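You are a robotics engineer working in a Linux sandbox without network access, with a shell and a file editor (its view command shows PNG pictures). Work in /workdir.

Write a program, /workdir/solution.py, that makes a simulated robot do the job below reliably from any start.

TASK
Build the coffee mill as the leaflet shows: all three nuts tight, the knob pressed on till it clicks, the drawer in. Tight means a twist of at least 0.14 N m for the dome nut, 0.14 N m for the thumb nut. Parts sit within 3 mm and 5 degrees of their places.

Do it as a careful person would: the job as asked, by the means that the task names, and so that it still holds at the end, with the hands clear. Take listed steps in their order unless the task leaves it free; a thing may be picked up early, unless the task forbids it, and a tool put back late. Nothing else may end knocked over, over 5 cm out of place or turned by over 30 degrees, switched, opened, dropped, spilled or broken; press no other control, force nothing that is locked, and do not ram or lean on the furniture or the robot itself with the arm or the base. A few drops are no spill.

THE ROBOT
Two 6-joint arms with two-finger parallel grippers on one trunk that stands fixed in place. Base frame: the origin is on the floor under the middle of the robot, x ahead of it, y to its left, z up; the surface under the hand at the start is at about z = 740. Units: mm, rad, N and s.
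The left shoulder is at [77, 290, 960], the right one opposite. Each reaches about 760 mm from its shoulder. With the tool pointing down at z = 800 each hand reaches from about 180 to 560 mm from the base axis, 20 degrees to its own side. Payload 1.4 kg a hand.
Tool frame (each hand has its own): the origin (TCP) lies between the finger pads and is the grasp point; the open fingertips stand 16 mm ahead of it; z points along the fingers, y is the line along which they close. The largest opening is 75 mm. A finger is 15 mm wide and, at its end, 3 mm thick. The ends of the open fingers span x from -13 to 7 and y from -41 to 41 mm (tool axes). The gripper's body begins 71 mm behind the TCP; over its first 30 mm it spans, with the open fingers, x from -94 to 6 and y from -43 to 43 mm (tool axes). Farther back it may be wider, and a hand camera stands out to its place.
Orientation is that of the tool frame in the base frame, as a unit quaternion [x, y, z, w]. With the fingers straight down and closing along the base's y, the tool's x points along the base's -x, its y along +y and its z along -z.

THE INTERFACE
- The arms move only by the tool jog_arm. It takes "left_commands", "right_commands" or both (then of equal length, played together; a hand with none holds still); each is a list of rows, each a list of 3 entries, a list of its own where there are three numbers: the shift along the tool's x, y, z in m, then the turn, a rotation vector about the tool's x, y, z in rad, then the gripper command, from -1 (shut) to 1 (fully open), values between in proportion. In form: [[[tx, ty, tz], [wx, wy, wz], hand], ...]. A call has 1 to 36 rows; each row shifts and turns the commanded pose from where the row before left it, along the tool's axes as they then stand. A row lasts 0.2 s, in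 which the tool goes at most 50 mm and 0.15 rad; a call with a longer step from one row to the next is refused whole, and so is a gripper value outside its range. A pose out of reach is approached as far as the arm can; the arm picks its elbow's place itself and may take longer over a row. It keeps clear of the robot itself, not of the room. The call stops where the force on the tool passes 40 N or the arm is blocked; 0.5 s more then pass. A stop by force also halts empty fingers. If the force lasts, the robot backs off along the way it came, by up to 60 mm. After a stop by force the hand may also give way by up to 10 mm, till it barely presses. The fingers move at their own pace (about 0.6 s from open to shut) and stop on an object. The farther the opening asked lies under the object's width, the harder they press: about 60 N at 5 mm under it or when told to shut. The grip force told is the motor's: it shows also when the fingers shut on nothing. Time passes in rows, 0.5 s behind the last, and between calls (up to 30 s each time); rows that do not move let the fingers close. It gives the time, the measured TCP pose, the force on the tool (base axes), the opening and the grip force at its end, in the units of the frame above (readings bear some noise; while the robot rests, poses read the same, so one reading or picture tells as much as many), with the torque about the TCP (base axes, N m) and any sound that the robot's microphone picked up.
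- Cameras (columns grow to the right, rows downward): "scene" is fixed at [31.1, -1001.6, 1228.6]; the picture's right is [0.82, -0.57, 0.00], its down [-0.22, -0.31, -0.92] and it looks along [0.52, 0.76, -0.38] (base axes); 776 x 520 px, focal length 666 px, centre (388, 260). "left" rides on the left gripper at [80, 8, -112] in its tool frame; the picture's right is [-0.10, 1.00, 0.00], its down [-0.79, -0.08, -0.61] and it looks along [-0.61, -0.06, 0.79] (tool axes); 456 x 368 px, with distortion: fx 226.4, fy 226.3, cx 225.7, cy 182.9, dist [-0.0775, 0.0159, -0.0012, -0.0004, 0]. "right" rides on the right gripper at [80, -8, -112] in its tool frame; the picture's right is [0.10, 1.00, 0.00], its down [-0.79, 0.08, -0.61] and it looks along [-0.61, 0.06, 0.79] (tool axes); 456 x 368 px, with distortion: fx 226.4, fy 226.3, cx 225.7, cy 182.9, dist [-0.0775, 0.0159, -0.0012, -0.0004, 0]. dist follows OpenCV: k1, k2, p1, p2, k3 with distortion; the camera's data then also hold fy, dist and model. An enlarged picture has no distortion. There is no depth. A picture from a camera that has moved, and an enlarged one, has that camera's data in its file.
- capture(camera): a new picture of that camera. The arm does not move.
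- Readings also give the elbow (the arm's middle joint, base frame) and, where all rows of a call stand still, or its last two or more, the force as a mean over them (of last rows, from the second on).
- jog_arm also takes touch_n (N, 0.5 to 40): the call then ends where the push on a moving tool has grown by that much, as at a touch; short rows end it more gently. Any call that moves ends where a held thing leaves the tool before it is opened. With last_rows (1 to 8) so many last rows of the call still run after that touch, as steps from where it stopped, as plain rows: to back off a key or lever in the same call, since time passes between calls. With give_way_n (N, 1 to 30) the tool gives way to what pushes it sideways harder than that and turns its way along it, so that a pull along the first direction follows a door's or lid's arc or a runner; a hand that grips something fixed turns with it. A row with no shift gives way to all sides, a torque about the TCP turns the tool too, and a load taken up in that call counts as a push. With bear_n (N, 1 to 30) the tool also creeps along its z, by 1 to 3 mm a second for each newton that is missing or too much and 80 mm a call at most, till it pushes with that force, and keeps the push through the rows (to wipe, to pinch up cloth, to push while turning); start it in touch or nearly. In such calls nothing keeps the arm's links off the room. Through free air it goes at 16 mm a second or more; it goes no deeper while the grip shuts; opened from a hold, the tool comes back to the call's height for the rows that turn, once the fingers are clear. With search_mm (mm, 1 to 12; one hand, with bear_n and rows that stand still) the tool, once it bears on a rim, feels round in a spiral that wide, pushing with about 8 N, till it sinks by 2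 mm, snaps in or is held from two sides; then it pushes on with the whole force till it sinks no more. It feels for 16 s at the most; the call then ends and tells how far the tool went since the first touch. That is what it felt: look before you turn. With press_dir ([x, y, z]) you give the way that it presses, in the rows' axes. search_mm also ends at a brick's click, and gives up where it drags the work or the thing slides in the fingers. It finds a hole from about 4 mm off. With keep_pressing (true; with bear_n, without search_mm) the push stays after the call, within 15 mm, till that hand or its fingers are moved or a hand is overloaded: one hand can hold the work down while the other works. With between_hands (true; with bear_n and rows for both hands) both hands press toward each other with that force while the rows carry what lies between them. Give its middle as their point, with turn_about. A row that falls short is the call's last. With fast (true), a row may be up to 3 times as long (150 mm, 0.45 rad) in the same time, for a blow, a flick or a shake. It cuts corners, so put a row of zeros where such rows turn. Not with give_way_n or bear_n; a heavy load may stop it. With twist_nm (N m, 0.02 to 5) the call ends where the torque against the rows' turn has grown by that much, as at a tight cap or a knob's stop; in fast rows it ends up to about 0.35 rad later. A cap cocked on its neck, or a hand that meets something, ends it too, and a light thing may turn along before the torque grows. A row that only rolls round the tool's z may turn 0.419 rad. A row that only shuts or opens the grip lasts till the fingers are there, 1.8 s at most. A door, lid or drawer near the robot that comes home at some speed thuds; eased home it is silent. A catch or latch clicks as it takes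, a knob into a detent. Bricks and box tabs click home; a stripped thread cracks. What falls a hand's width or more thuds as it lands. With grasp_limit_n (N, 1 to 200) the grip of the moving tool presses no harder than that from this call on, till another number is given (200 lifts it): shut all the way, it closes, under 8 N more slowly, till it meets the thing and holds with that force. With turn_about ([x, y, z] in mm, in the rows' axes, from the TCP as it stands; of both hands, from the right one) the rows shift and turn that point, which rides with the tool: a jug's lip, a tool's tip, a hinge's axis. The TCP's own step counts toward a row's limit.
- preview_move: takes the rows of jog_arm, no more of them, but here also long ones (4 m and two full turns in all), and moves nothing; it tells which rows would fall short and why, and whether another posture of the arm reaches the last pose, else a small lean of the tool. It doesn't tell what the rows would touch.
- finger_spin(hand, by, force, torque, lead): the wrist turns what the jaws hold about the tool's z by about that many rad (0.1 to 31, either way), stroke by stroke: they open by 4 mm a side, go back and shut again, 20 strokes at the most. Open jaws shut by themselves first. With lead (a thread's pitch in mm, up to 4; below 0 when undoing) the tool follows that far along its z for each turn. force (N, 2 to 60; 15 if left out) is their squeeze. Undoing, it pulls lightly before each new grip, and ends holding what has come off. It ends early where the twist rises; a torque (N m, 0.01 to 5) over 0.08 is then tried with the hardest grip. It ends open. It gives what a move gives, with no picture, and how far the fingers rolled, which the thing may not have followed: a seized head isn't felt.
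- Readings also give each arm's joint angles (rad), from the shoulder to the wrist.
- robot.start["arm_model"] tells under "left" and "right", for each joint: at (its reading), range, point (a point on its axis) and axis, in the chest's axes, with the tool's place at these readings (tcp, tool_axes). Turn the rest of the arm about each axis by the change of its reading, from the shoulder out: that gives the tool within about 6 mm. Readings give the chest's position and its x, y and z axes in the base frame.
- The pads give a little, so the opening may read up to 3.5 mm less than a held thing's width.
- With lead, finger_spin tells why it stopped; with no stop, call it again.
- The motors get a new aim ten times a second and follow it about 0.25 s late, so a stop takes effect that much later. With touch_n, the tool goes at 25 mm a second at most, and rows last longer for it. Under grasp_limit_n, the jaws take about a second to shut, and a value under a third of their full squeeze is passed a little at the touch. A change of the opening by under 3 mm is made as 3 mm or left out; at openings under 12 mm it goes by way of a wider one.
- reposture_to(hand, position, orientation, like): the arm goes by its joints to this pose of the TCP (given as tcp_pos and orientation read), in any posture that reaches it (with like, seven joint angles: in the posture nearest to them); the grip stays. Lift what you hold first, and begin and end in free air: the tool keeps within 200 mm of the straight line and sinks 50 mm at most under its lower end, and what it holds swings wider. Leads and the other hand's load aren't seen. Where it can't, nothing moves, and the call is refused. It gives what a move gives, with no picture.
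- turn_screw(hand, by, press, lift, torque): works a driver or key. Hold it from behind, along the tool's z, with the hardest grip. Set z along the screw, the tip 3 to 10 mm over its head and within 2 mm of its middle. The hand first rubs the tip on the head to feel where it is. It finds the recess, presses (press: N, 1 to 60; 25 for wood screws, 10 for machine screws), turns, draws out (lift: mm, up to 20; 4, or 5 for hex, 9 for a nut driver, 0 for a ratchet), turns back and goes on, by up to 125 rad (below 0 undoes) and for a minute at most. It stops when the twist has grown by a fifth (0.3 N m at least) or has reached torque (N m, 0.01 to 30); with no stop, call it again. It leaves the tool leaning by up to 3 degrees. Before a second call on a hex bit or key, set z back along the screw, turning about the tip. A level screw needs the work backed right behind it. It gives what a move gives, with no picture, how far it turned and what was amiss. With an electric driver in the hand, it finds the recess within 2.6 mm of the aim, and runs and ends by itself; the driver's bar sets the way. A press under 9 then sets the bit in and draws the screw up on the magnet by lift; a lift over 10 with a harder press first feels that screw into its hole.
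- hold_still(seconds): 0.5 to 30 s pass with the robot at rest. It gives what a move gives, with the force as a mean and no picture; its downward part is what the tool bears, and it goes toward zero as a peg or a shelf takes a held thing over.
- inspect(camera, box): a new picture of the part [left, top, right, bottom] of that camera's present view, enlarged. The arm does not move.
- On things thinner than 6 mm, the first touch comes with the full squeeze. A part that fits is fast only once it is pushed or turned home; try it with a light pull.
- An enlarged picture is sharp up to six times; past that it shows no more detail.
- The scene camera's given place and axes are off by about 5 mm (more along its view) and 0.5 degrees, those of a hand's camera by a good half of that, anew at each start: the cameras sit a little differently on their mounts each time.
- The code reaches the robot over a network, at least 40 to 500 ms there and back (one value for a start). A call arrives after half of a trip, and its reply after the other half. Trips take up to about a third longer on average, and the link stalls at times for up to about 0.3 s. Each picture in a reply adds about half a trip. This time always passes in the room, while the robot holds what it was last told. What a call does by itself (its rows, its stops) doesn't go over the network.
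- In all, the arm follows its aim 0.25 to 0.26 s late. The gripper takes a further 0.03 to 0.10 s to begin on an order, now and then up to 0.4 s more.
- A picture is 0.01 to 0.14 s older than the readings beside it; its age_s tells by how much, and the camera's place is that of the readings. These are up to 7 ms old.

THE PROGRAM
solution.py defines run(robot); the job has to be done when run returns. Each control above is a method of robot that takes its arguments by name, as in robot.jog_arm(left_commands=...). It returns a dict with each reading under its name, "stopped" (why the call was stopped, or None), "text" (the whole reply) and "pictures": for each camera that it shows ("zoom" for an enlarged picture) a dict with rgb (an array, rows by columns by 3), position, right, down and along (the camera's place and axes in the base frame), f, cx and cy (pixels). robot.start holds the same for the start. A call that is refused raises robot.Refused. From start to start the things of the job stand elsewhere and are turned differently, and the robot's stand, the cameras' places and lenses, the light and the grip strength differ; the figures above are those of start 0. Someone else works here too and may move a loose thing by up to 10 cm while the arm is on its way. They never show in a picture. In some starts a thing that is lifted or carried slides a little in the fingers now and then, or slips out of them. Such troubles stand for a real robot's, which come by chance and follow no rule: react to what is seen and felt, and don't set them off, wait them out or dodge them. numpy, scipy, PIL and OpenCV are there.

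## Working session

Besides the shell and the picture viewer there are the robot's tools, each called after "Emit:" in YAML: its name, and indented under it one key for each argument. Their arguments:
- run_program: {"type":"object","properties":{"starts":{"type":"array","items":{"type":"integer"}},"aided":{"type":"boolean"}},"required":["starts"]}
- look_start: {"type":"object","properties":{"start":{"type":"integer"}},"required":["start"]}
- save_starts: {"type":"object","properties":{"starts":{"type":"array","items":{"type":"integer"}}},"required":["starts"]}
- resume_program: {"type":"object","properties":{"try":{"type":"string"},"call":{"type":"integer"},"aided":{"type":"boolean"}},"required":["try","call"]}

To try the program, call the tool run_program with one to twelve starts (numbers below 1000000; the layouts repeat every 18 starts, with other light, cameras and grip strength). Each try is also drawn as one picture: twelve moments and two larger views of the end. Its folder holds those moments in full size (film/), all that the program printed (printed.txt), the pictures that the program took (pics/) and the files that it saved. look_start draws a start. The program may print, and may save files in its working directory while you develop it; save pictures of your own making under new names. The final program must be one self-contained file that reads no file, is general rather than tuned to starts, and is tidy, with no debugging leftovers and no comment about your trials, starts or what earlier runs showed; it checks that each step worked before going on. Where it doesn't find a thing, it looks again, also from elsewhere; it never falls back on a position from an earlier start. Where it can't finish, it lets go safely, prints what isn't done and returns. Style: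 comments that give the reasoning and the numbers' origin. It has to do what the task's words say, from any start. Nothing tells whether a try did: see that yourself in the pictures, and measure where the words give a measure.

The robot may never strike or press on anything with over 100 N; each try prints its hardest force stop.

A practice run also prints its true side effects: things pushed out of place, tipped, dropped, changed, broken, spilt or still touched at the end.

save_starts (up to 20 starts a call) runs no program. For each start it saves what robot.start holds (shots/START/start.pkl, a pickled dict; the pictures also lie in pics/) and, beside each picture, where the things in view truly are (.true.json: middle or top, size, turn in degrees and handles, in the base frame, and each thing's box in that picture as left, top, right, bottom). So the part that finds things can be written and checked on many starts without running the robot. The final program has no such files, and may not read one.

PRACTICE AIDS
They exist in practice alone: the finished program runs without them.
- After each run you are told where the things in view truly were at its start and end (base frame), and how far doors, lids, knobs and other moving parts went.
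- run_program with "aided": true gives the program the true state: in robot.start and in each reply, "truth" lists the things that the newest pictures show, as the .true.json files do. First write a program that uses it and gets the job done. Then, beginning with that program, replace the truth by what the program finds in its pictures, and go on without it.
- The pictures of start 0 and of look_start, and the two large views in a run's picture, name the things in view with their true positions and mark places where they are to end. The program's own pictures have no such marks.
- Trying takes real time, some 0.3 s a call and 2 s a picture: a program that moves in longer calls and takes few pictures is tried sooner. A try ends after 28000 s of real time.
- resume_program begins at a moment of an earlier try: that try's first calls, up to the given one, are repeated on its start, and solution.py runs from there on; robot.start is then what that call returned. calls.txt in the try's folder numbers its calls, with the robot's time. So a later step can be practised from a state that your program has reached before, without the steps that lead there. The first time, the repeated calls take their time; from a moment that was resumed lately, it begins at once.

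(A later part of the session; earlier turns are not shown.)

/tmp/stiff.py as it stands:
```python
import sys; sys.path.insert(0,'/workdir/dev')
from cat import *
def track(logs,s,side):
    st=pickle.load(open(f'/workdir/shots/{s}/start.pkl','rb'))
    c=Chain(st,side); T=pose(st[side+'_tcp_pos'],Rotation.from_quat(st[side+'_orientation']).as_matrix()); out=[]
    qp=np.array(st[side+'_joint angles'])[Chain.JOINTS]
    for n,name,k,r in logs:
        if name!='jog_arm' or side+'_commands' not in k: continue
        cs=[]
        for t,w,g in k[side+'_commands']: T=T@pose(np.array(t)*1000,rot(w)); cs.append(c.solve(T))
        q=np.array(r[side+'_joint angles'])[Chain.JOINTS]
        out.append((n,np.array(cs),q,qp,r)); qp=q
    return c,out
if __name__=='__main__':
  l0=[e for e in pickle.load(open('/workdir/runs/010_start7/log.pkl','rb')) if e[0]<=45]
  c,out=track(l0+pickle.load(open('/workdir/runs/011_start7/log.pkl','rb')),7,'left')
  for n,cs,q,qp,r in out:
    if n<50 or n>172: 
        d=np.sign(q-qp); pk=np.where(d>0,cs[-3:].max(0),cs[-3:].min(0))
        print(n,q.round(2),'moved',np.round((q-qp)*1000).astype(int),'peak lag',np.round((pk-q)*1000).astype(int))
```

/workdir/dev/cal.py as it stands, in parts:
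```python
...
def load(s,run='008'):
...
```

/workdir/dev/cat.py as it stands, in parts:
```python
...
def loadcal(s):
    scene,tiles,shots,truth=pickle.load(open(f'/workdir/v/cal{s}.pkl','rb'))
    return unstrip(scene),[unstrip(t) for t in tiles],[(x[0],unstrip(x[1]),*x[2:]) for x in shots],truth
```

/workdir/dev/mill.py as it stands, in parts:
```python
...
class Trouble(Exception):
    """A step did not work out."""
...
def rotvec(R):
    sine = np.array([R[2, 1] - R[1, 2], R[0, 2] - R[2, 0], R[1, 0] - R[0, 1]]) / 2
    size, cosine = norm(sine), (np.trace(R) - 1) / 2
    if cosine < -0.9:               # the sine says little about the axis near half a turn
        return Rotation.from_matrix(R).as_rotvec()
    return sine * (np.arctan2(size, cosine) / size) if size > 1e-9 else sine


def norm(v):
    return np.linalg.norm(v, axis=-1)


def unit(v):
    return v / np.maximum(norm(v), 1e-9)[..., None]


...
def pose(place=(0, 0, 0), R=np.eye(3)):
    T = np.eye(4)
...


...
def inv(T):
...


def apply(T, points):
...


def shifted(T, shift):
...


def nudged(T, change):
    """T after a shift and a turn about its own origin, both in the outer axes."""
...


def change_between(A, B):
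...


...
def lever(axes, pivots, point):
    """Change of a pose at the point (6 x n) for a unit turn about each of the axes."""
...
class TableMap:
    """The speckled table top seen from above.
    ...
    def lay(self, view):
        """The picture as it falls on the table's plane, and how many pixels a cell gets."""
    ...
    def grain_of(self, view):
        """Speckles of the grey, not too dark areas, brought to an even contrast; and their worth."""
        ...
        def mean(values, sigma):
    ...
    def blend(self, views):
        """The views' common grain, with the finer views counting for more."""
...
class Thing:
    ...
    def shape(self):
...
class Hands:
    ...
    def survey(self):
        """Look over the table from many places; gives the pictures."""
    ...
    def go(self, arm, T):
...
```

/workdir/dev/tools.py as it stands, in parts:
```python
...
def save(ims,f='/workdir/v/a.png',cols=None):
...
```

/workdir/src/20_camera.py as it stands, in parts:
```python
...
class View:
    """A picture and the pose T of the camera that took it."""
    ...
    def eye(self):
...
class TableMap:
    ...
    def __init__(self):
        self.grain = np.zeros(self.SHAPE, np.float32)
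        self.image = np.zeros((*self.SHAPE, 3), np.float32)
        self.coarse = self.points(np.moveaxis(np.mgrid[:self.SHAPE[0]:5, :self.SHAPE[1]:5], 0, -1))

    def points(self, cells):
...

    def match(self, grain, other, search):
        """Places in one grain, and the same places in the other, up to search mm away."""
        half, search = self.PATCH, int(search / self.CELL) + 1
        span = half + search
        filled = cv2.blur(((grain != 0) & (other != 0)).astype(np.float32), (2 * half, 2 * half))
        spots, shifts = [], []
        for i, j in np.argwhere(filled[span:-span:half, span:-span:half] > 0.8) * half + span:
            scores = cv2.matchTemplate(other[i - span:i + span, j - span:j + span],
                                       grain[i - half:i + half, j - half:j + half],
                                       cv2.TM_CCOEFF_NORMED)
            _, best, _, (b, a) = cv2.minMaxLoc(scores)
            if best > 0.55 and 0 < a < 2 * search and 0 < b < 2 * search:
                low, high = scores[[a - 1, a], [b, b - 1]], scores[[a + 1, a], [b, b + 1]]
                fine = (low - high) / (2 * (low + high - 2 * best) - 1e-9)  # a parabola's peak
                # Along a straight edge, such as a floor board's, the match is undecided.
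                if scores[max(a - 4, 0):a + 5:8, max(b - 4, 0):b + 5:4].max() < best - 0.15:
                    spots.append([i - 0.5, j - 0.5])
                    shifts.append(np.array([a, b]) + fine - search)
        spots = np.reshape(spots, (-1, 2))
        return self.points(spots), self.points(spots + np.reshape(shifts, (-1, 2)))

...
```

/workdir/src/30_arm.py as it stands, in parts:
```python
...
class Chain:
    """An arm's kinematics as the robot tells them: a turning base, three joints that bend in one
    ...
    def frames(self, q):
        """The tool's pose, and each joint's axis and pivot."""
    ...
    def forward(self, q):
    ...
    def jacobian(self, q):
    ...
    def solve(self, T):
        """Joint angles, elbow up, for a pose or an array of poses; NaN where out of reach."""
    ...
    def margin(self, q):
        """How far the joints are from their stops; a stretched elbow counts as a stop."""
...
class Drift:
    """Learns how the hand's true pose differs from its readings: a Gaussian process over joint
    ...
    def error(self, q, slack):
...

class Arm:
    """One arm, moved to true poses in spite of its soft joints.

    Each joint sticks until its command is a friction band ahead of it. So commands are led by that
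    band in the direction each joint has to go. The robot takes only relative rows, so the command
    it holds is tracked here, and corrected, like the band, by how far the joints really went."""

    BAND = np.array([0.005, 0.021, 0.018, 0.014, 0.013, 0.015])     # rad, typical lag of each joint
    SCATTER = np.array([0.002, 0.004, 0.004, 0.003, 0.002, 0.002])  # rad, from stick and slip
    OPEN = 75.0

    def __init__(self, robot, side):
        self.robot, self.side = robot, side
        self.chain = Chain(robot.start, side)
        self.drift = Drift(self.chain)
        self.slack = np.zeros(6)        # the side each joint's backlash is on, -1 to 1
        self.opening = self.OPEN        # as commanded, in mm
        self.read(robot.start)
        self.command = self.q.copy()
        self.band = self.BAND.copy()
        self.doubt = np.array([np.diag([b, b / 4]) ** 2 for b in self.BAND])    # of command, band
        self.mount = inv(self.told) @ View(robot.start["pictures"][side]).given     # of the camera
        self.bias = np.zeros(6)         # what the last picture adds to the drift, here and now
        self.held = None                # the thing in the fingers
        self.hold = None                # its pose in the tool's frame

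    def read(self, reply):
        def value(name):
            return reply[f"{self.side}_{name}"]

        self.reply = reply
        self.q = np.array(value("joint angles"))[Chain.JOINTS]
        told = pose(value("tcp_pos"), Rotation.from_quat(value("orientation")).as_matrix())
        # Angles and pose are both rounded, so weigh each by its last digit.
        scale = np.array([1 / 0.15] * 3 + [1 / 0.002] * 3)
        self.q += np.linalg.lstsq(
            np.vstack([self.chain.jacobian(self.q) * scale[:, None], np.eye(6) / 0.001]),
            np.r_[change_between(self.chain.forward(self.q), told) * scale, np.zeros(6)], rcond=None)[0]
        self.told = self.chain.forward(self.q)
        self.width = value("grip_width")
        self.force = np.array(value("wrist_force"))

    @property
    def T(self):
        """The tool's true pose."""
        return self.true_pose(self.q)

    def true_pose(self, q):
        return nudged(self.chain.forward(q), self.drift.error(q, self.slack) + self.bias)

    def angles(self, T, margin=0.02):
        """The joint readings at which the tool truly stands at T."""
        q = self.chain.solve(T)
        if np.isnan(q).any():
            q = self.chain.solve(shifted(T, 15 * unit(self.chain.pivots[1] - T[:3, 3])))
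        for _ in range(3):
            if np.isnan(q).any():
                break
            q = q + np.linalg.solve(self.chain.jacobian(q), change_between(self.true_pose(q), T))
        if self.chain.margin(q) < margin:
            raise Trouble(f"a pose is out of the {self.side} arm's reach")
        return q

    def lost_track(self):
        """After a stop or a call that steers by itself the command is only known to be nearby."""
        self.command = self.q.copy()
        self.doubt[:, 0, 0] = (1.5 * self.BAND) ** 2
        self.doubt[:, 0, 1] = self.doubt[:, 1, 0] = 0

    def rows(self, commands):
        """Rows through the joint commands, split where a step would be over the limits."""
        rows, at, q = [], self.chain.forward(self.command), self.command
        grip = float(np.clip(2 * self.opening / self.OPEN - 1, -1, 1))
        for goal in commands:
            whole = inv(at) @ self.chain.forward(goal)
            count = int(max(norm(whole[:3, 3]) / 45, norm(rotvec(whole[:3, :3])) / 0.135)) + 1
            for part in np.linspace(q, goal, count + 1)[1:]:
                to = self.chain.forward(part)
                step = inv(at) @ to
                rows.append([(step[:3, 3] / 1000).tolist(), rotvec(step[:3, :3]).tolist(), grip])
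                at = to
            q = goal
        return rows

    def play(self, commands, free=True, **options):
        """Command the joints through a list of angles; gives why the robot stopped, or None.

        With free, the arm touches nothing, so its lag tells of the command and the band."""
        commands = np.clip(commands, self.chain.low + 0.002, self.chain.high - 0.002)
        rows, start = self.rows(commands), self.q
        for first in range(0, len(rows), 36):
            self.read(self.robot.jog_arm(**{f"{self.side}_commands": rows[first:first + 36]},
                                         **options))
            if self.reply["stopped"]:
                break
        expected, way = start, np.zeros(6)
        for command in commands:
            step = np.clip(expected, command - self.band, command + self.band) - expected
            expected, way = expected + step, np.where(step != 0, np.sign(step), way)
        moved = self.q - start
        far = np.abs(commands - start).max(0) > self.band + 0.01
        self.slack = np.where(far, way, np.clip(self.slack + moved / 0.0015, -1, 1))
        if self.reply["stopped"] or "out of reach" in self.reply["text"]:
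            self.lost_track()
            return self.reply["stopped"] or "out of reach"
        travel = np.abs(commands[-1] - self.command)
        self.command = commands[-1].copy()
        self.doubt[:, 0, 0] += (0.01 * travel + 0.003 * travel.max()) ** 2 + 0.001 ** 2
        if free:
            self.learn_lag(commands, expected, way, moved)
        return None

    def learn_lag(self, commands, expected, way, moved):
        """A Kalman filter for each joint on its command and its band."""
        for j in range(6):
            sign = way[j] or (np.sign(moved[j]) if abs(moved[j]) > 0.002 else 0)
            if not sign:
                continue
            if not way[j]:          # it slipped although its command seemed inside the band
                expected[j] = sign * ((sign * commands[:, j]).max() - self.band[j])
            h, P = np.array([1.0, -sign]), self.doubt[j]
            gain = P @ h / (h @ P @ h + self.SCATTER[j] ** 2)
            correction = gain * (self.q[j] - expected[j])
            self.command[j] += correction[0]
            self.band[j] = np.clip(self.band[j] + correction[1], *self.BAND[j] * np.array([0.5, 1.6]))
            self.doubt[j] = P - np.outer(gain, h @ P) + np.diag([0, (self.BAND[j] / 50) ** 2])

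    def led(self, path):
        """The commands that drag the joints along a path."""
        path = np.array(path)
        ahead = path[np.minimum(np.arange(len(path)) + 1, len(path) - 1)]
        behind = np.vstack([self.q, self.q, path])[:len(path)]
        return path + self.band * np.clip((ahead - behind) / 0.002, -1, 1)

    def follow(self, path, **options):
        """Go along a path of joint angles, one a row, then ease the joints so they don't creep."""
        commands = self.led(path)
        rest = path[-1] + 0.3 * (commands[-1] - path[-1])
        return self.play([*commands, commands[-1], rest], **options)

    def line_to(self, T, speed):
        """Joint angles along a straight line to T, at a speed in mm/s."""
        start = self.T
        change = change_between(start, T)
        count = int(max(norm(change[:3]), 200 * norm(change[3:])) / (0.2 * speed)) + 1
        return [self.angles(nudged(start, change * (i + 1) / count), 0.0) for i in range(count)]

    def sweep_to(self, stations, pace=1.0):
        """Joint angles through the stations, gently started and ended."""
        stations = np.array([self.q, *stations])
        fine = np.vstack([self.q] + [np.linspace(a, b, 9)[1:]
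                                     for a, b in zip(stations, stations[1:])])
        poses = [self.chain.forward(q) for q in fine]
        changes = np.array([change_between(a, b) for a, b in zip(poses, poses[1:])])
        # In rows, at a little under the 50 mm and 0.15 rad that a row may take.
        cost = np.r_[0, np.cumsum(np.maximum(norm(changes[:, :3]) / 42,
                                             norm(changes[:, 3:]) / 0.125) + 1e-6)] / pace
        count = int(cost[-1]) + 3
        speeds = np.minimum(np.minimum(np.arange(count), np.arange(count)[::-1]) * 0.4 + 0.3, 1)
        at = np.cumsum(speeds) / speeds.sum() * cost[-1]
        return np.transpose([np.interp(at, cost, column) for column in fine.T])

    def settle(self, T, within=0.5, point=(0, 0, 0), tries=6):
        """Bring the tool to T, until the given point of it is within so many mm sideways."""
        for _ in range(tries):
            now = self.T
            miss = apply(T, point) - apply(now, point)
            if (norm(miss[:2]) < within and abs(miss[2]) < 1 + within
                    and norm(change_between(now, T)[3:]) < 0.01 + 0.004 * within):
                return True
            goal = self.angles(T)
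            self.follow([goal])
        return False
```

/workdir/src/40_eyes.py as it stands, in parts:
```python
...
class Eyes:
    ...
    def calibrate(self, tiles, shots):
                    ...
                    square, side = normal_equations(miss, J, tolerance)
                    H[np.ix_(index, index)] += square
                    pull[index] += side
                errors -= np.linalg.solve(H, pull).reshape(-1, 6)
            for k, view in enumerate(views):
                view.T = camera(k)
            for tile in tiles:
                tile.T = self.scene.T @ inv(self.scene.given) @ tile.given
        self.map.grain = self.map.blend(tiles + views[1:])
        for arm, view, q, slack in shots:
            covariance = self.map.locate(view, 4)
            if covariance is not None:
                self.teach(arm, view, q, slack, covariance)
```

```bash
cd /workdir; export OMP_NUM_THREADS=1 OPENBLAS_NUM_THREADS=1; cat > /tmp/st2.py <<'E'
import sys; sys.path.insert(0,'/tmp')
from stiff import *
seqs=[]
for run,s in [('008',s) for s in range(9)]+[('007',4),('007',16),('006',4),('006',16),('010',7),('010',15)]:
    try: L=pickle.load(open(f'/workdir/runs/{run}_start{s}/log.pkl','rb'))
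    except Exception as e: print(run,e); continue
    log=L if isinstance(L,list) else [x for x in L if isinstance(x,list) and x and isinstance(x[0],tuple) and len(x[0])==4 and isinstance(x[0][0],int)][0]
    if run=='010': log=[e for e in log if e[0]<51]
    for side in('left','right'):
        c,out=track(log,s,side); seq=[]
        for n,cs,q,qp,r in out:
            if r['stopped'] or 'out of reach' in r['text']: break
            d=np.sign(q-qp)*(abs(q-qp)>0.03); pk=np.where(d>0,cs[-3:].max(0),cs[-3:].min(0)); seq.append((d,(pk-q)*1000,q))
        if len(seq)>4: seqs.append((run,s,side,seq))
for j in range(6):
    B=[];O=[];R=[];early=[];late=[]
    for run,s,side,seq in seqs:
        d=np.array([x[0][j] for x in seq]); l=np.array([x[1][j] for x in seq]); m=d!=0
        if m.sum()<6: continue
        A=np.c_[d[m],np.ones(m.sum())]; k=np.linalg.lstsq(A,l[m],rcond=None)[0]; B.append(k[0]);O.append(k[1]); r=l[m]-A@k; R.append(np.sqrt(np.sum(r**2)/(m.sum()-2)))
        e=l[m]-d[m]*k[0]; early.append(e[:3].mean()); late.append(e[-3:].mean())
    print(j,'band %.1f sd %.1f | offset mean %.1f sd %.1f | resid %.1f | early sd %.1f late sd %.1f corr %.2f'%(np.mean(B),np.std(B),np.mean(O),np.std(O),np.sqrt(np.mean(np.square(R))),np.std(early),np.std(late),np.corrcoef(early,late)[0,1]),len(B),np.round(B).astype(int))
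print([(r,s,sd,len(q)) for r,s,sd,q in seqs if len(q)>12])
E
python /tmp/st2.py
```

```text
0 band 6.9 sd 1.9 | offset mean 0.0 sd 1.6 | resid 3.0 | early sd 1.8 late sd 2.1 corr 0.32 27 [ 5  7  9  9  9  8  8 10  4  7  8  7  9  6  9  9  6  5  4  5  3  6  4  8  9  7  6]
1 band 21.0 sd 3.2 | offset mean 1.5 sd 2.9 | resid 7.8 | early sd 4.0 late sd 6.6 corr 0.14 27 [22 20 23 22 23 21 22 21 21 23 19 23 20 24 15 20 22 24 18 21 11 17 28 20 19 22 24]
2 band 15.5 sd 3.5 | offset mean -2.9 sd 3.8 | resid 7.9 | early sd 5.4 late sd 6.5 corr 0.49 27 [14 11 14 20 17 21 16 18 18 18  9 14 17 17 15 14 15 18 15 15  6 11 21 18 14 16 20]
3 band 12.9 sd 3.7 | offset mean -0.4 sd 4.9 | resid 10.1 | early sd 4.6 late sd 12.0 corr 0.75 26 [13 15 14 13  8 13 10 13  9 18 15 14 12 15 12 16 14 12 25  5  7 15 14 11 13 10]
4 band 16.4 sd 1.4 | offset mean 1.6 sd 0.9 | resid 2.3 | early sd 1.2 late sd 1.4 corr 0.01 26 [21 18 15 15 17 15 16 19 16 16 17 17 17 18 16 17 16 14 16 15 16 17 15 16 18 15]
5 band 17.9 sd 3.2 | offset mean -0.1 sd 1.5 | resid 4.2 | early sd 2.6 late sd 2.2 corr 0.41 27 [18 20 20 22 16 19 22 20 17 19 15 21 20 18 20 20 17 19 13 13  7 14 20 20 20 16 16]
[('007', 4, 'left', 15), ('007', 4, 'right', 17), ('007', 16, 'left', 49), ('007', 16, 'right', 25), ('010', 7, 'left', 13), ('010', 15, 'left', 13)]
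```

```bash
cd /workdir; export OMP_NUM_THREADS=1 OPENBLAS_NUM_THREADS=1; cat > /tmp/agree.py <<'E'
import sys,time; sys.path.insert(0,'/workdir/dev')
from cat import *
ims=[]
for s in range(9):
    scene,tiles,shots,truth=loadcal(s); m=TableMap(); t0=time.time()
    gs=[m.grain_of(x[1]) for x in shots]; sg=m.blend(tiles); gs.append((sg,(sg!=0)*0.8))
    total=sum(g*w**2 for g,w in gs); weight=sum(w**2 for g,w in gs)
    best=np.zeros(m.SHAPE,np.float32); col=0; cw=1e-6
    for k,(g,w) in enumerate(gs):
        o=((total-g*w**2)/(weight-w**2+1e-3)).astype(np.float32); g=g.astype(np.float32)
        B=lambda a: cv2.GaussianBlur(a,(0,0),5)
        c=B(g*o)/np.sqrt((B(g*g)+.05)*(B(o*o)+.05))*(g!=0)*(o!=0); best=np.maximum(best,c)
        if k<len(shots):
            im,wo=m.lay(shots[k][1]); a=(wo**4*(0.01+np.clip(c,0,1)**4))[...,None]; col=col+im*a; cw=cw+a
    ok=cv2.morphologyEx((best>0.65).astype(np.uint8),cv2.MORPH_OPEN,np.ones((9,9),np.uint8))
    n,lab,st,_=cv2.connectedComponentsWithStats(ok); big=lab==1+np.argmax(st[1:,4])
    hull=cv2.convexHull(np.argwhere(big)[:,::-1].astype(np.int32))
    im=(col/cw).astype(np.uint8); im[...,1]=np.where(ok,im[...,1],im[...,1]//2); cv2.polylines(im,[hull],True,(255,255,0),2)
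    ims.append(cv2.resize(im[::-1,::-1],None,fx=0.64,fy=0.64,interpolation=cv2.INTER_AREA)); print(time.time()-t0)
save(ims,cols=3)
E
python /tmp/agree.py
```

```text
2.3740618228912354
2.0628983974456787
2.1072025299072266
2.2472715377807617
2.0981223583221436
2.2417147159576416
2.122593402862549
2.1643576622009277
2.286181926727295
```

View /workdir/v/a.png

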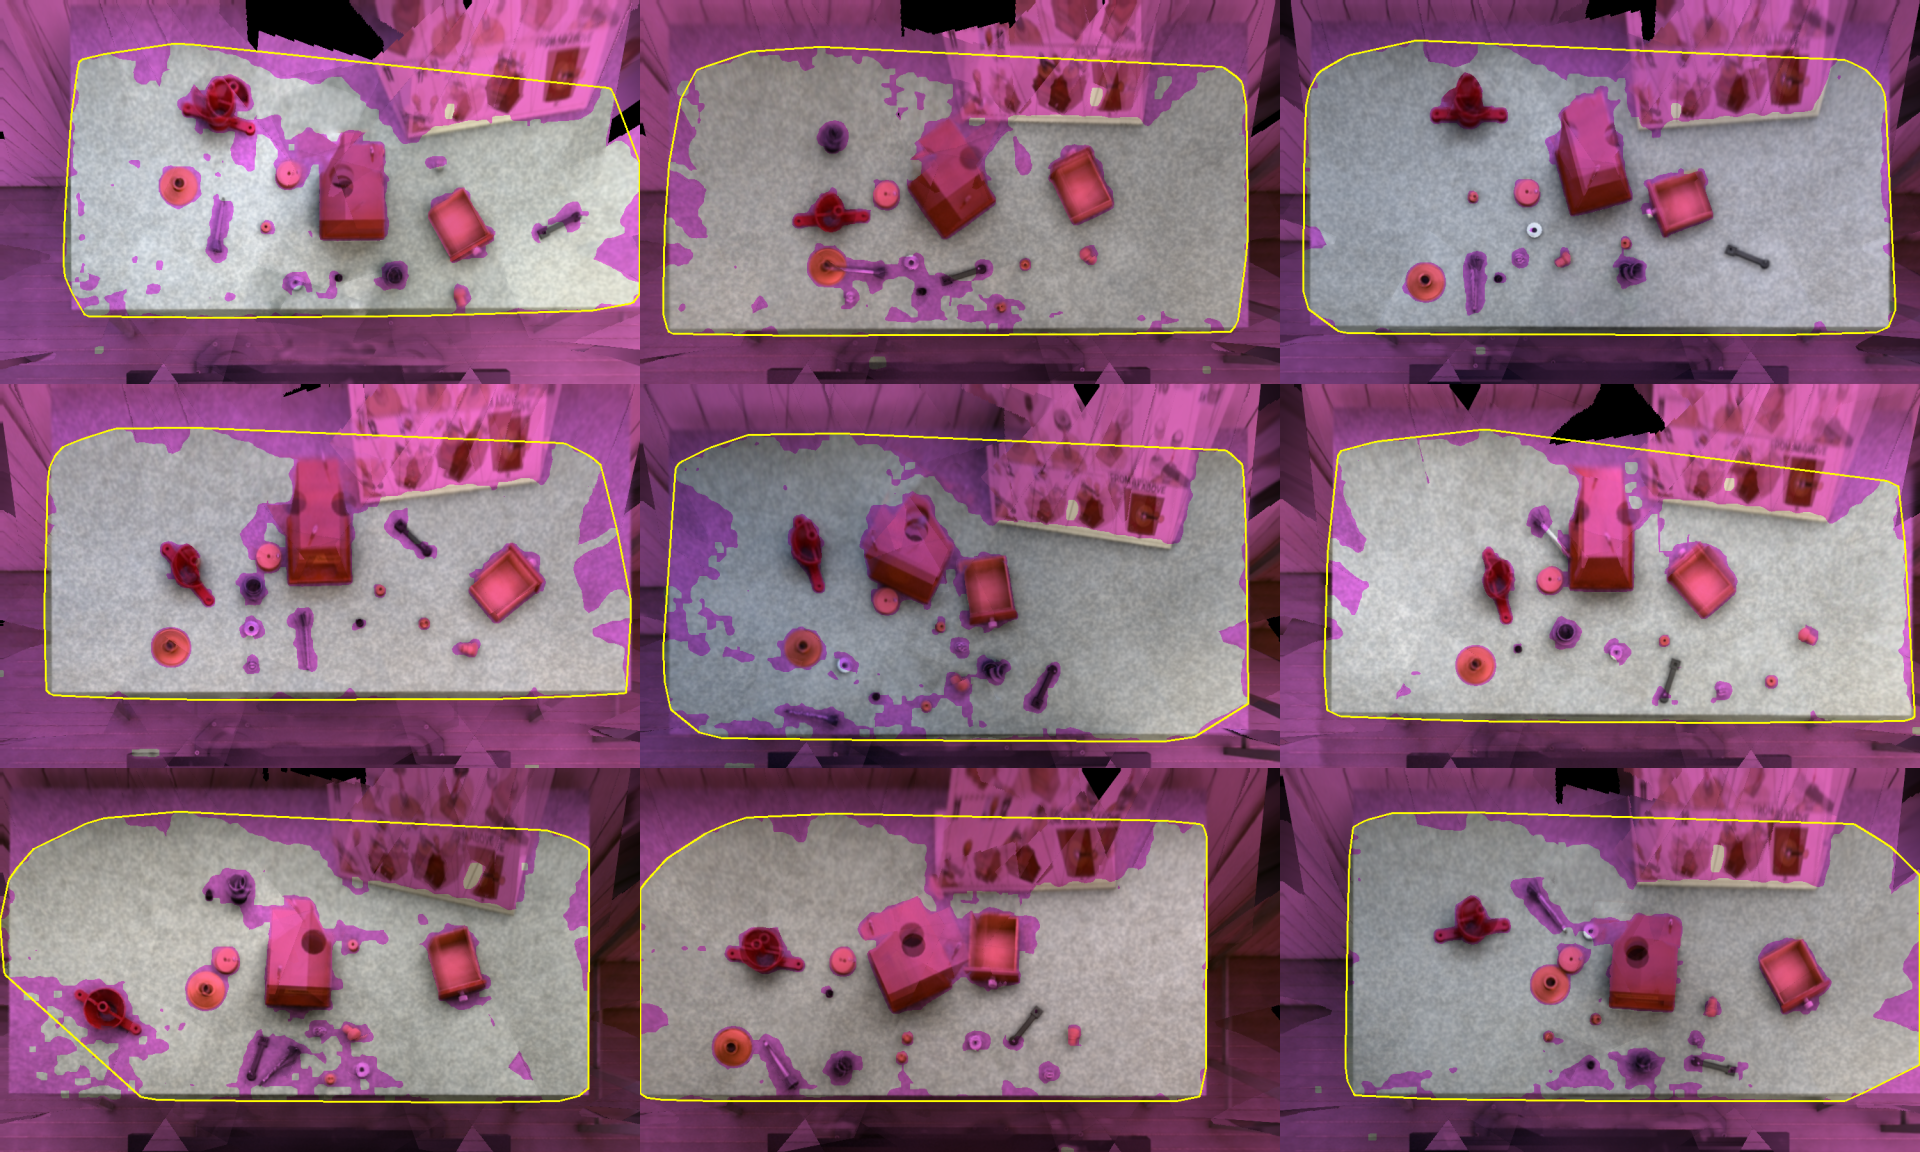

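```bash
cd /workdir; python dev/mont.py v/a.png 2 776 $(ls runs/010_start7/pics/*scene.png | tail -1) $(ls runs/010_start15/pics/*scene.png | tail -1)
```

```text
(no output)
```

View /workdir/v/a.png

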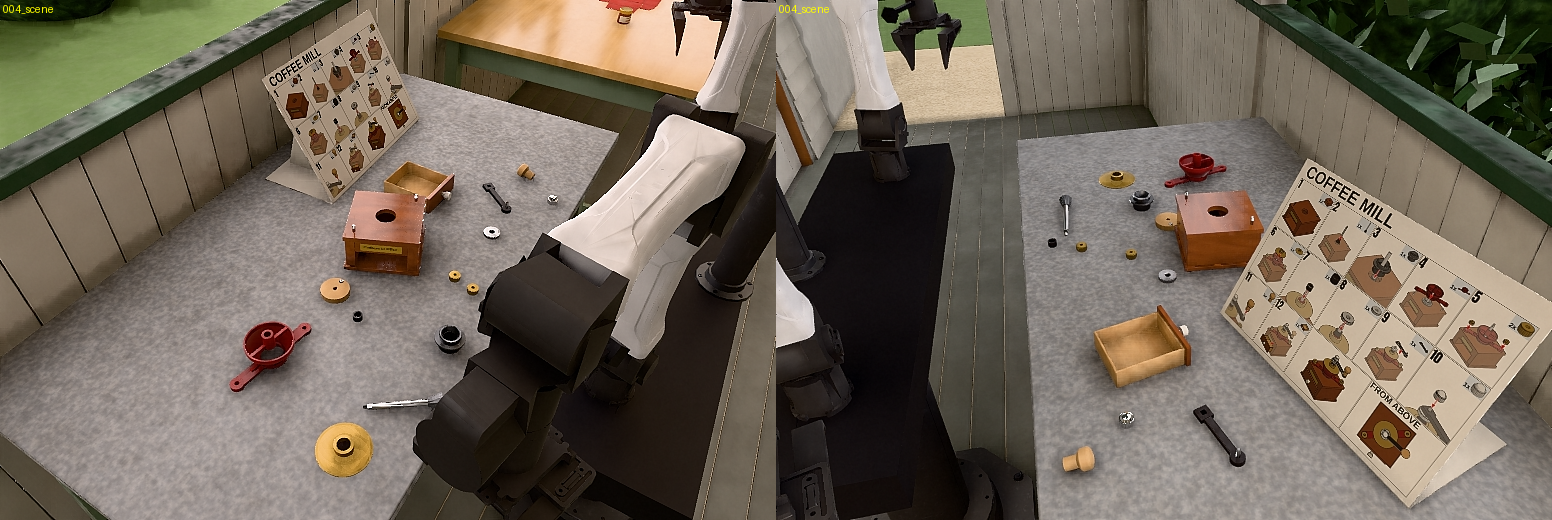

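```bash
cd /workdir
python - <<'E'
s=open('src/30_arm.py').read()
a=s.index("class Arm:")
s=s[:a]+'''class Arm:
    """One arm, moved to true poses in spite of its soft joints.

    Each joint sticks until its command is a friction band ahead of it. So commands are led by that
    band in the direction each joint has to go. The robot takes only relative rows, so the command
    it holds is tracked here, and corrected, like the band, by how far the joints really went.
    The joints' figures were measured by moving them to and fro, with and without a load."""

    BAND = np.array([0.006, 0.021, 0.017, 0.014, 0.015, 0.017])     # rad, typical lag of each joint
    SCATTER = np.array([0.003, 0.006, 0.006, 0.004, 0.003, 0.004])  # rad, from stick and slip
    STIFFNESS = np.array([80, 80, 70, 10, 10, 10]) * 1000.0         # N mm per rad
    PULSE = np.array([1.0, 1.0, 1.0, 1.7, 1.7, 1.7])    # extra height of a pulse for each rad to go
    OPEN = 75.0

    def __init__(self, robot, side):
        self.robot, self.side = robot, side
        self.chain = Chain(robot.start, side)
        self.drift = Drift(self.chain)
        self.slack = np.zeros(6)        # the side each joint's backlash is on, -1 to 1
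        self.opening = self.OPEN        # as commanded, in mm
        self.read(robot.start)
        self.command = self.q.copy()
        self.lift = np.zeros(6)         # what is added to the command to bear the load
        self.band = self.BAND.copy()
        self.breakaway = 1.2 * np.c_[self.BAND, self.BAND]          # backwards, forwards
        self.doubt = np.array([np.diag([b / 2, b / 6]) ** 2 for b in self.BAND])    # command, band
        self.mount = inv(self.told) @ View(robot.start["pictures"][side]).given     # of the camera
        self.bias = np.zeros(6)         # what the last picture adds to the drift, here and now
        self.held = None                # the thing in the fingers
        self.hold = None                # its pose in the tool's frame
        self.load = 0.0                 # N of its weight that the arm bears

    def read(self, reply):
        def value(name):
            return reply[f"{self.side}_{name}"]

        self.reply = reply
        self.q = np.array(value("joint angles"))[Chain.JOINTS]
        told = pose(value("tcp_pos"), Rotation.from_quat(value("orientation")).as_matrix())
        # Angles and pose are both rounded, so each counts by the size of its steps.
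        scale = 1 / np.array([0.15] * 3 + [0.002] * 3)
        self.q += np.linalg.lstsq(
            np.vstack([self.chain.jacobian(self.q) * scale[:, None], np.eye(6) / 0.002]),
            np.r_[change_between(self.chain.forward(self.q), told) * scale, np.zeros(6)], None)[0]
        self.told = self.chain.forward(self.q)
        self.width = value("grip_width")
        self.force = np.array(value("wrist_force"))

    @property
    def T(self):
        """The tool's true pose."""
        return self.true_pose(self.q)

    def true_pose(self, q):
        return nudged(self.chain.forward(q), self.drift.error(q, self.slack) + self.bias)

    def angles(self, T, margin=0.02):
        """The joint readings at which the tool truly stands at T."""
        q = self.chain.solve(T)
        if np.isnan(q).any():
            q = self.chain.solve(shifted(T, 15 * unit(self.chain.pivots[1] - T[:3, 3])))
        for _ in range(3):
            if np.isnan(q).any():
                break
            q = q + np.linalg.solve(self.chain.jacobian(q), change_between(self.true_pose(q), T))
        if self.chain.margin(q) < margin:
            raise Trouble(f"a pose is out of the {self.side} arm's reach")
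        return q

    def levers(self, q, point):
        """How a point of the tool, given in its frame, moves with each joint (3 x 6)."""
        T, axes, pivots = self.chain.frames(q)
        return lever(axes, pivots, apply(T, point))[:3]

    def lift_at(self, q):
        if not self.load:
            return np.zeros(6)
        return self.load * self.levers(q, apply(self.hold, self.held.shape.middle))[2] / self.STIFFNESS

    def lost_track(self):
        """After a stop the command is only known to be nearby."""
        self.command = self.q.copy()
        self.doubt[:, 0, 0] = (1.5 * self.BAND) ** 2
        self.doubt[:, 0, 1] = self.doubt[:, 1, 0] = 0

    def rows(self, commands):
        """Rows through the joint commands, split where a step would be over the limits."""
        q = self.command + self.lift
        rows, at = [], self.chain.forward(q)
        grip = float(np.clip(2 * self.opening / self.OPEN - 1, -1, 1))
        for goal in commands:
            whole = inv(at) @ self.chain.forward(goal)
            count = int(max(norm(whole[:3, 3]) / 45, norm(rotvec(whole[:3, :3])) / 0.135)) + 1
            for part in np.linspace(q, goal, count + 1)[1:]:
                to = self.chain.forward(part)
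                step = inv(at) @ to
                rows.append([(step[:3, 3] / 1000).tolist(), rotvec(step[:3, :3]).tolist(), grip])
                at = to
            q = goal
        return rows

    def play(self, commands, free=True, **options):
        """Command the joints through a list of angles; gives why the robot stopped, or None.

        With free, the arm touches nothing, so its lag tells of the command and the band."""
        lifts = np.array([self.lift_at(q) for q in commands])
        commands = np.clip(commands + lifts, self.chain.low + 0.002, self.chain.high - 0.002) - lifts
        rows, start = self.rows(commands + lifts), self.q
        for first in range(0, len(rows), 36):
            self.read(self.robot.jog_arm(**{f"{self.side}_commands": rows[first:first + 36]},
                                         **options))
            if self.reply["stopped"]:
                break
        expected, way = start, np.zeros(6)
        for command in commands:
            step = np.clip(expected, command - self.band, command + self.band) - expected
            expected, way = expected + step, np.where(step != 0, np.sign(step), way)
        moved = self.q - start
        far = np.abs(commands - start).max(0) > 2.5 * self.band + 0.01
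        self.slack = np.where(far, way, np.clip(self.slack + moved / 0.0015, -1, 1))
        self.lift = lifts[-1]
        if self.reply["stopped"] or "out of reach" in self.reply["text"]:
            self.lost_track()
            return self.reply["stopped"] or "out of reach"
        self.doubt[:, 0, 0] += (0.002 * np.abs(commands[-1] - self.command).max()) ** 2 + 0.0004 ** 2
        self.command = commands[-1].copy()
        if free:
            self.learn_lag(commands, expected, way, moved)
        return None

    def learn_lag(self, commands, expected, way, moved):
        """A Kalman filter for each joint on its command and its band."""
        for j in range(6):
            sign = way[j] or (np.sign(moved[j]) if abs(moved[j]) > 0.003 else 0)
            if not sign:
                continue
            if not way[j]:          # it slipped although its command seemed inside the band
                expected[j] = sign * ((sign * commands[:, j]).max() - self.band[j])
            h, P = np.array([1.0, -sign]), self.doubt[j]
            gain = P @ h / (h @ P @ h + self.SCATTER[j] ** 2)
            correction = gain * (self.q[j] - expected[j])
            self.command[j] += correction[0]
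            self.band[j] = np.clip(self.band[j] + correction[1], *self.BAND[j] * np.array([0.5, 1.6]))
            self.doubt[j] = P - np.outer(gain, h @ P) + np.diag([0, (self.BAND[j] / 80) ** 2])

    def led(self, path):
        """The commands that drag the joints along a path."""
        path = np.array(path)
        ahead = path[np.minimum(np.arange(len(path)) + 1, len(path) - 1)]
        behind = np.vstack([self.q, self.q, path])[:len(path)]
        return path + self.band * np.clip((ahead - behind) / 0.002, -1, 1)

    def follow(self, path, **options):
        """Go along a path of joint angles, one a row, then ease the joints so they don't creep."""
        commands = self.led(path)
        rest = path[-1] + 0.2 * (commands[-1] - path[-1])
        return self.play([*commands, commands[-1], commands[-1], rest], **options)

    def line_to(self, T, speed):
        """Joint angles along a straight line to T, at a speed in mm/s."""
        start = self.T
        change = change_between(start, T)
        count = int(max(norm(change[:3]), 200 * norm(change[3:])) / (0.2 * speed)) + 1
        return [self.angles(nudged(start, change * (i + 1) / count), 0.0) for i in range(count)]

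    def sweep_to(self, stations, pace=1.0):
        """Joint angles through the stations, gently started and ended."""
        stations = np.array([self.q, *stations])
        fine = np.vstack([self.q] + [np.linspace(a, b, 9)[1:]
                                     for a, b in zip(stations, stations[1:])])
        poses = self.chain.forward(fine)
        changes = np.array([change_between(a, b) for a, b in zip(poses, poses[1:])])
        # In rows, at a little under the 50 mm and 0.15 rad that a row may take.
        cost = np.r_[0, np.cumsum(np.maximum(norm(changes[:, :3]) / 42,
                                             norm(changes[:, 3:]) / 0.125) + 1e-6)] / pace
        count = int(cost[-1]) + 3
        speeds = np.minimum(np.minimum(np.arange(count), np.arange(count)[::-1]) * 0.4 + 0.3, 1)
        at = np.cumsum(speeds) / speeds.sum() * cost[-1]
        return np.transpose([np.interp(at, cost, column) for column in fine.T])

    def nudge(self, steps):
        """Move joints by a few mrad. Pulled steadily, a joint breaks loose with a jump of about
        10 mrad; a short pulse past its breakaway lag moves it less."""
        way = np.sign(steps) * (np.abs(steps) > 0.0008)
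        index, start = (np.arange(6), (way > 0).astype(int)), self.q
        peak = start + way * (self.breakaway[index] + self.PULSE * np.abs(steps))
        self.play([np.where(way, peak, self.command), np.where(way, start + steps, self.command)], False)
        short = way * (steps - (self.q - start))
        stuck = short > 0.7 * np.abs(steps)
        self.breakaway[index] += np.where(stuck, 0.003, np.clip(0.6 * self.PULSE * short, -0.005, 0.003))
        self.breakaway = np.clip(self.breakaway, 0.3 * self.BAND[:, None], 2.5 * self.BAND[:, None])

    def steps_to(self, point, target):
        """The steps of shoulder and wrist that take a point of the tool to a target nearby."""
        steps, joints = np.zeros(6), [1, 3, 4]
        steps[joints] = np.linalg.solve(self.levers(self.q, point)[:, joints],
                                        target - apply(self.T, point))
        return steps

    def settle(self, T, within=1.2, point=(0, 0, 0), tries=8):
        """Bring the tool to T, until the given point of it is within so many mm."""
        target = apply(T, point)
        for _ in range(tries):
            miss, turn = norm(target - apply(self.T, point)), norm(change_between(self.T, T)[3:])
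            steps = self.angles(T) - self.q
            if miss < within and turn < 0.018:
                return True
            if miss > 6:
                self.follow([self.q + steps])
            else:
                self.nudge(steps if turn > 0.015 else self.steps_to(point, target))
        return False

    def aim(self, point, target, within=0.35, tries=10):
        """Turn the wrist until lowering the shoulder alone would take the point to the target.

        Near the shoulder's height that way is almost vertical, and the other joints stay stuck."""
        for _ in range(tries):
            steps = self.steps_to(point, target)
            steps[1] = 0
            if norm(self.levers(self.q, point)[:2] @ steps) < within:
                return True
            self.nudge(steps)
        return False

    def sink(self, depth, speed=15):
        """Lower the hand by so many mm with the shoulder alone."""
        step = np.eye(6)[1] * depth / -self.levers(self.q, (0, 0, 0))[2, 1]
        count = int(abs(depth) / (0.2 * speed)) + 1
        self.follow([self.q + step * (k + 1) / count for k in range(count)], free=False)
'''
open('src/30_arm.py','w').write(s)

s=open('src/20_camera.py').read()
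s=s.replace('''    def match(self, grain''','''    def survey(self, views):
        """Take the grain from views of known pose. The table is where they agree on it."""
        grains = [self.grain_of(view) for view in views]
        total = sum(grain * worth ** 2 for grain, worth in grains)
        weight = sum(worth ** 2 for _, worth in grains) + 1e-3
        self.grain = total / weight
        agreed = np.zeros(self.SHAPE, bool)
        for (grain, worth), view in zip(grains, views):
            if view.dist is not None:       # the scene camera's tiles would only agree with themselves
                other = (total - grain * worth ** 2) / (weight - worth ** 2)
                both, own, others = (cv2.GaussianBlur(a * b, (0, 0), 5) for a, b in
                                     ((grain, other), (grain, grain), (other, other)))
                agreed |= (both > 0.65 * np.sqrt((own + 0.05) * (others + 0.05))) & (grain * other != 0)
        agreed = cv2.morphologyEx(agreed.astype(np.uint8), cv2.MORPH_OPEN, np.ones((9, 9), np.uint8))
        _, labels, stats, _ = cv2.connectedComponentsWithStats(agreed)
        cells = np.argwhere(labels == 1 + np.argmax(stats[1:, cv2.CC_STAT_AREA]))
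        self.edges = ConvexHull(self.points(cells)[:, :2]).equations

    def inside(self, points):
        """How far points lie inside the table's edge. The outline found is up to 20 mm too wide."""
        return -(points[..., :2] @ self.edges[:, :2].T + self.edges[:, 2]).max(-1) - 15

    def match(self, grain''')
s=s.replace('''        self.image = np.zeros((*self.SHAPE, 3), np.float32)
''','''        self.edges = None           # lines round the table top
''')
open('src/20_camera.py','w').write(s)
s=open('src/40_eyes.py').read()
s=s.replace("        self.map.grain = self.map.blend(tiles + views[1:])\n","        self.map.survey(tiles + views[1:])\n")
open('src/40_eyes.py','w').write(s)
E
```

```text
(no output)
```

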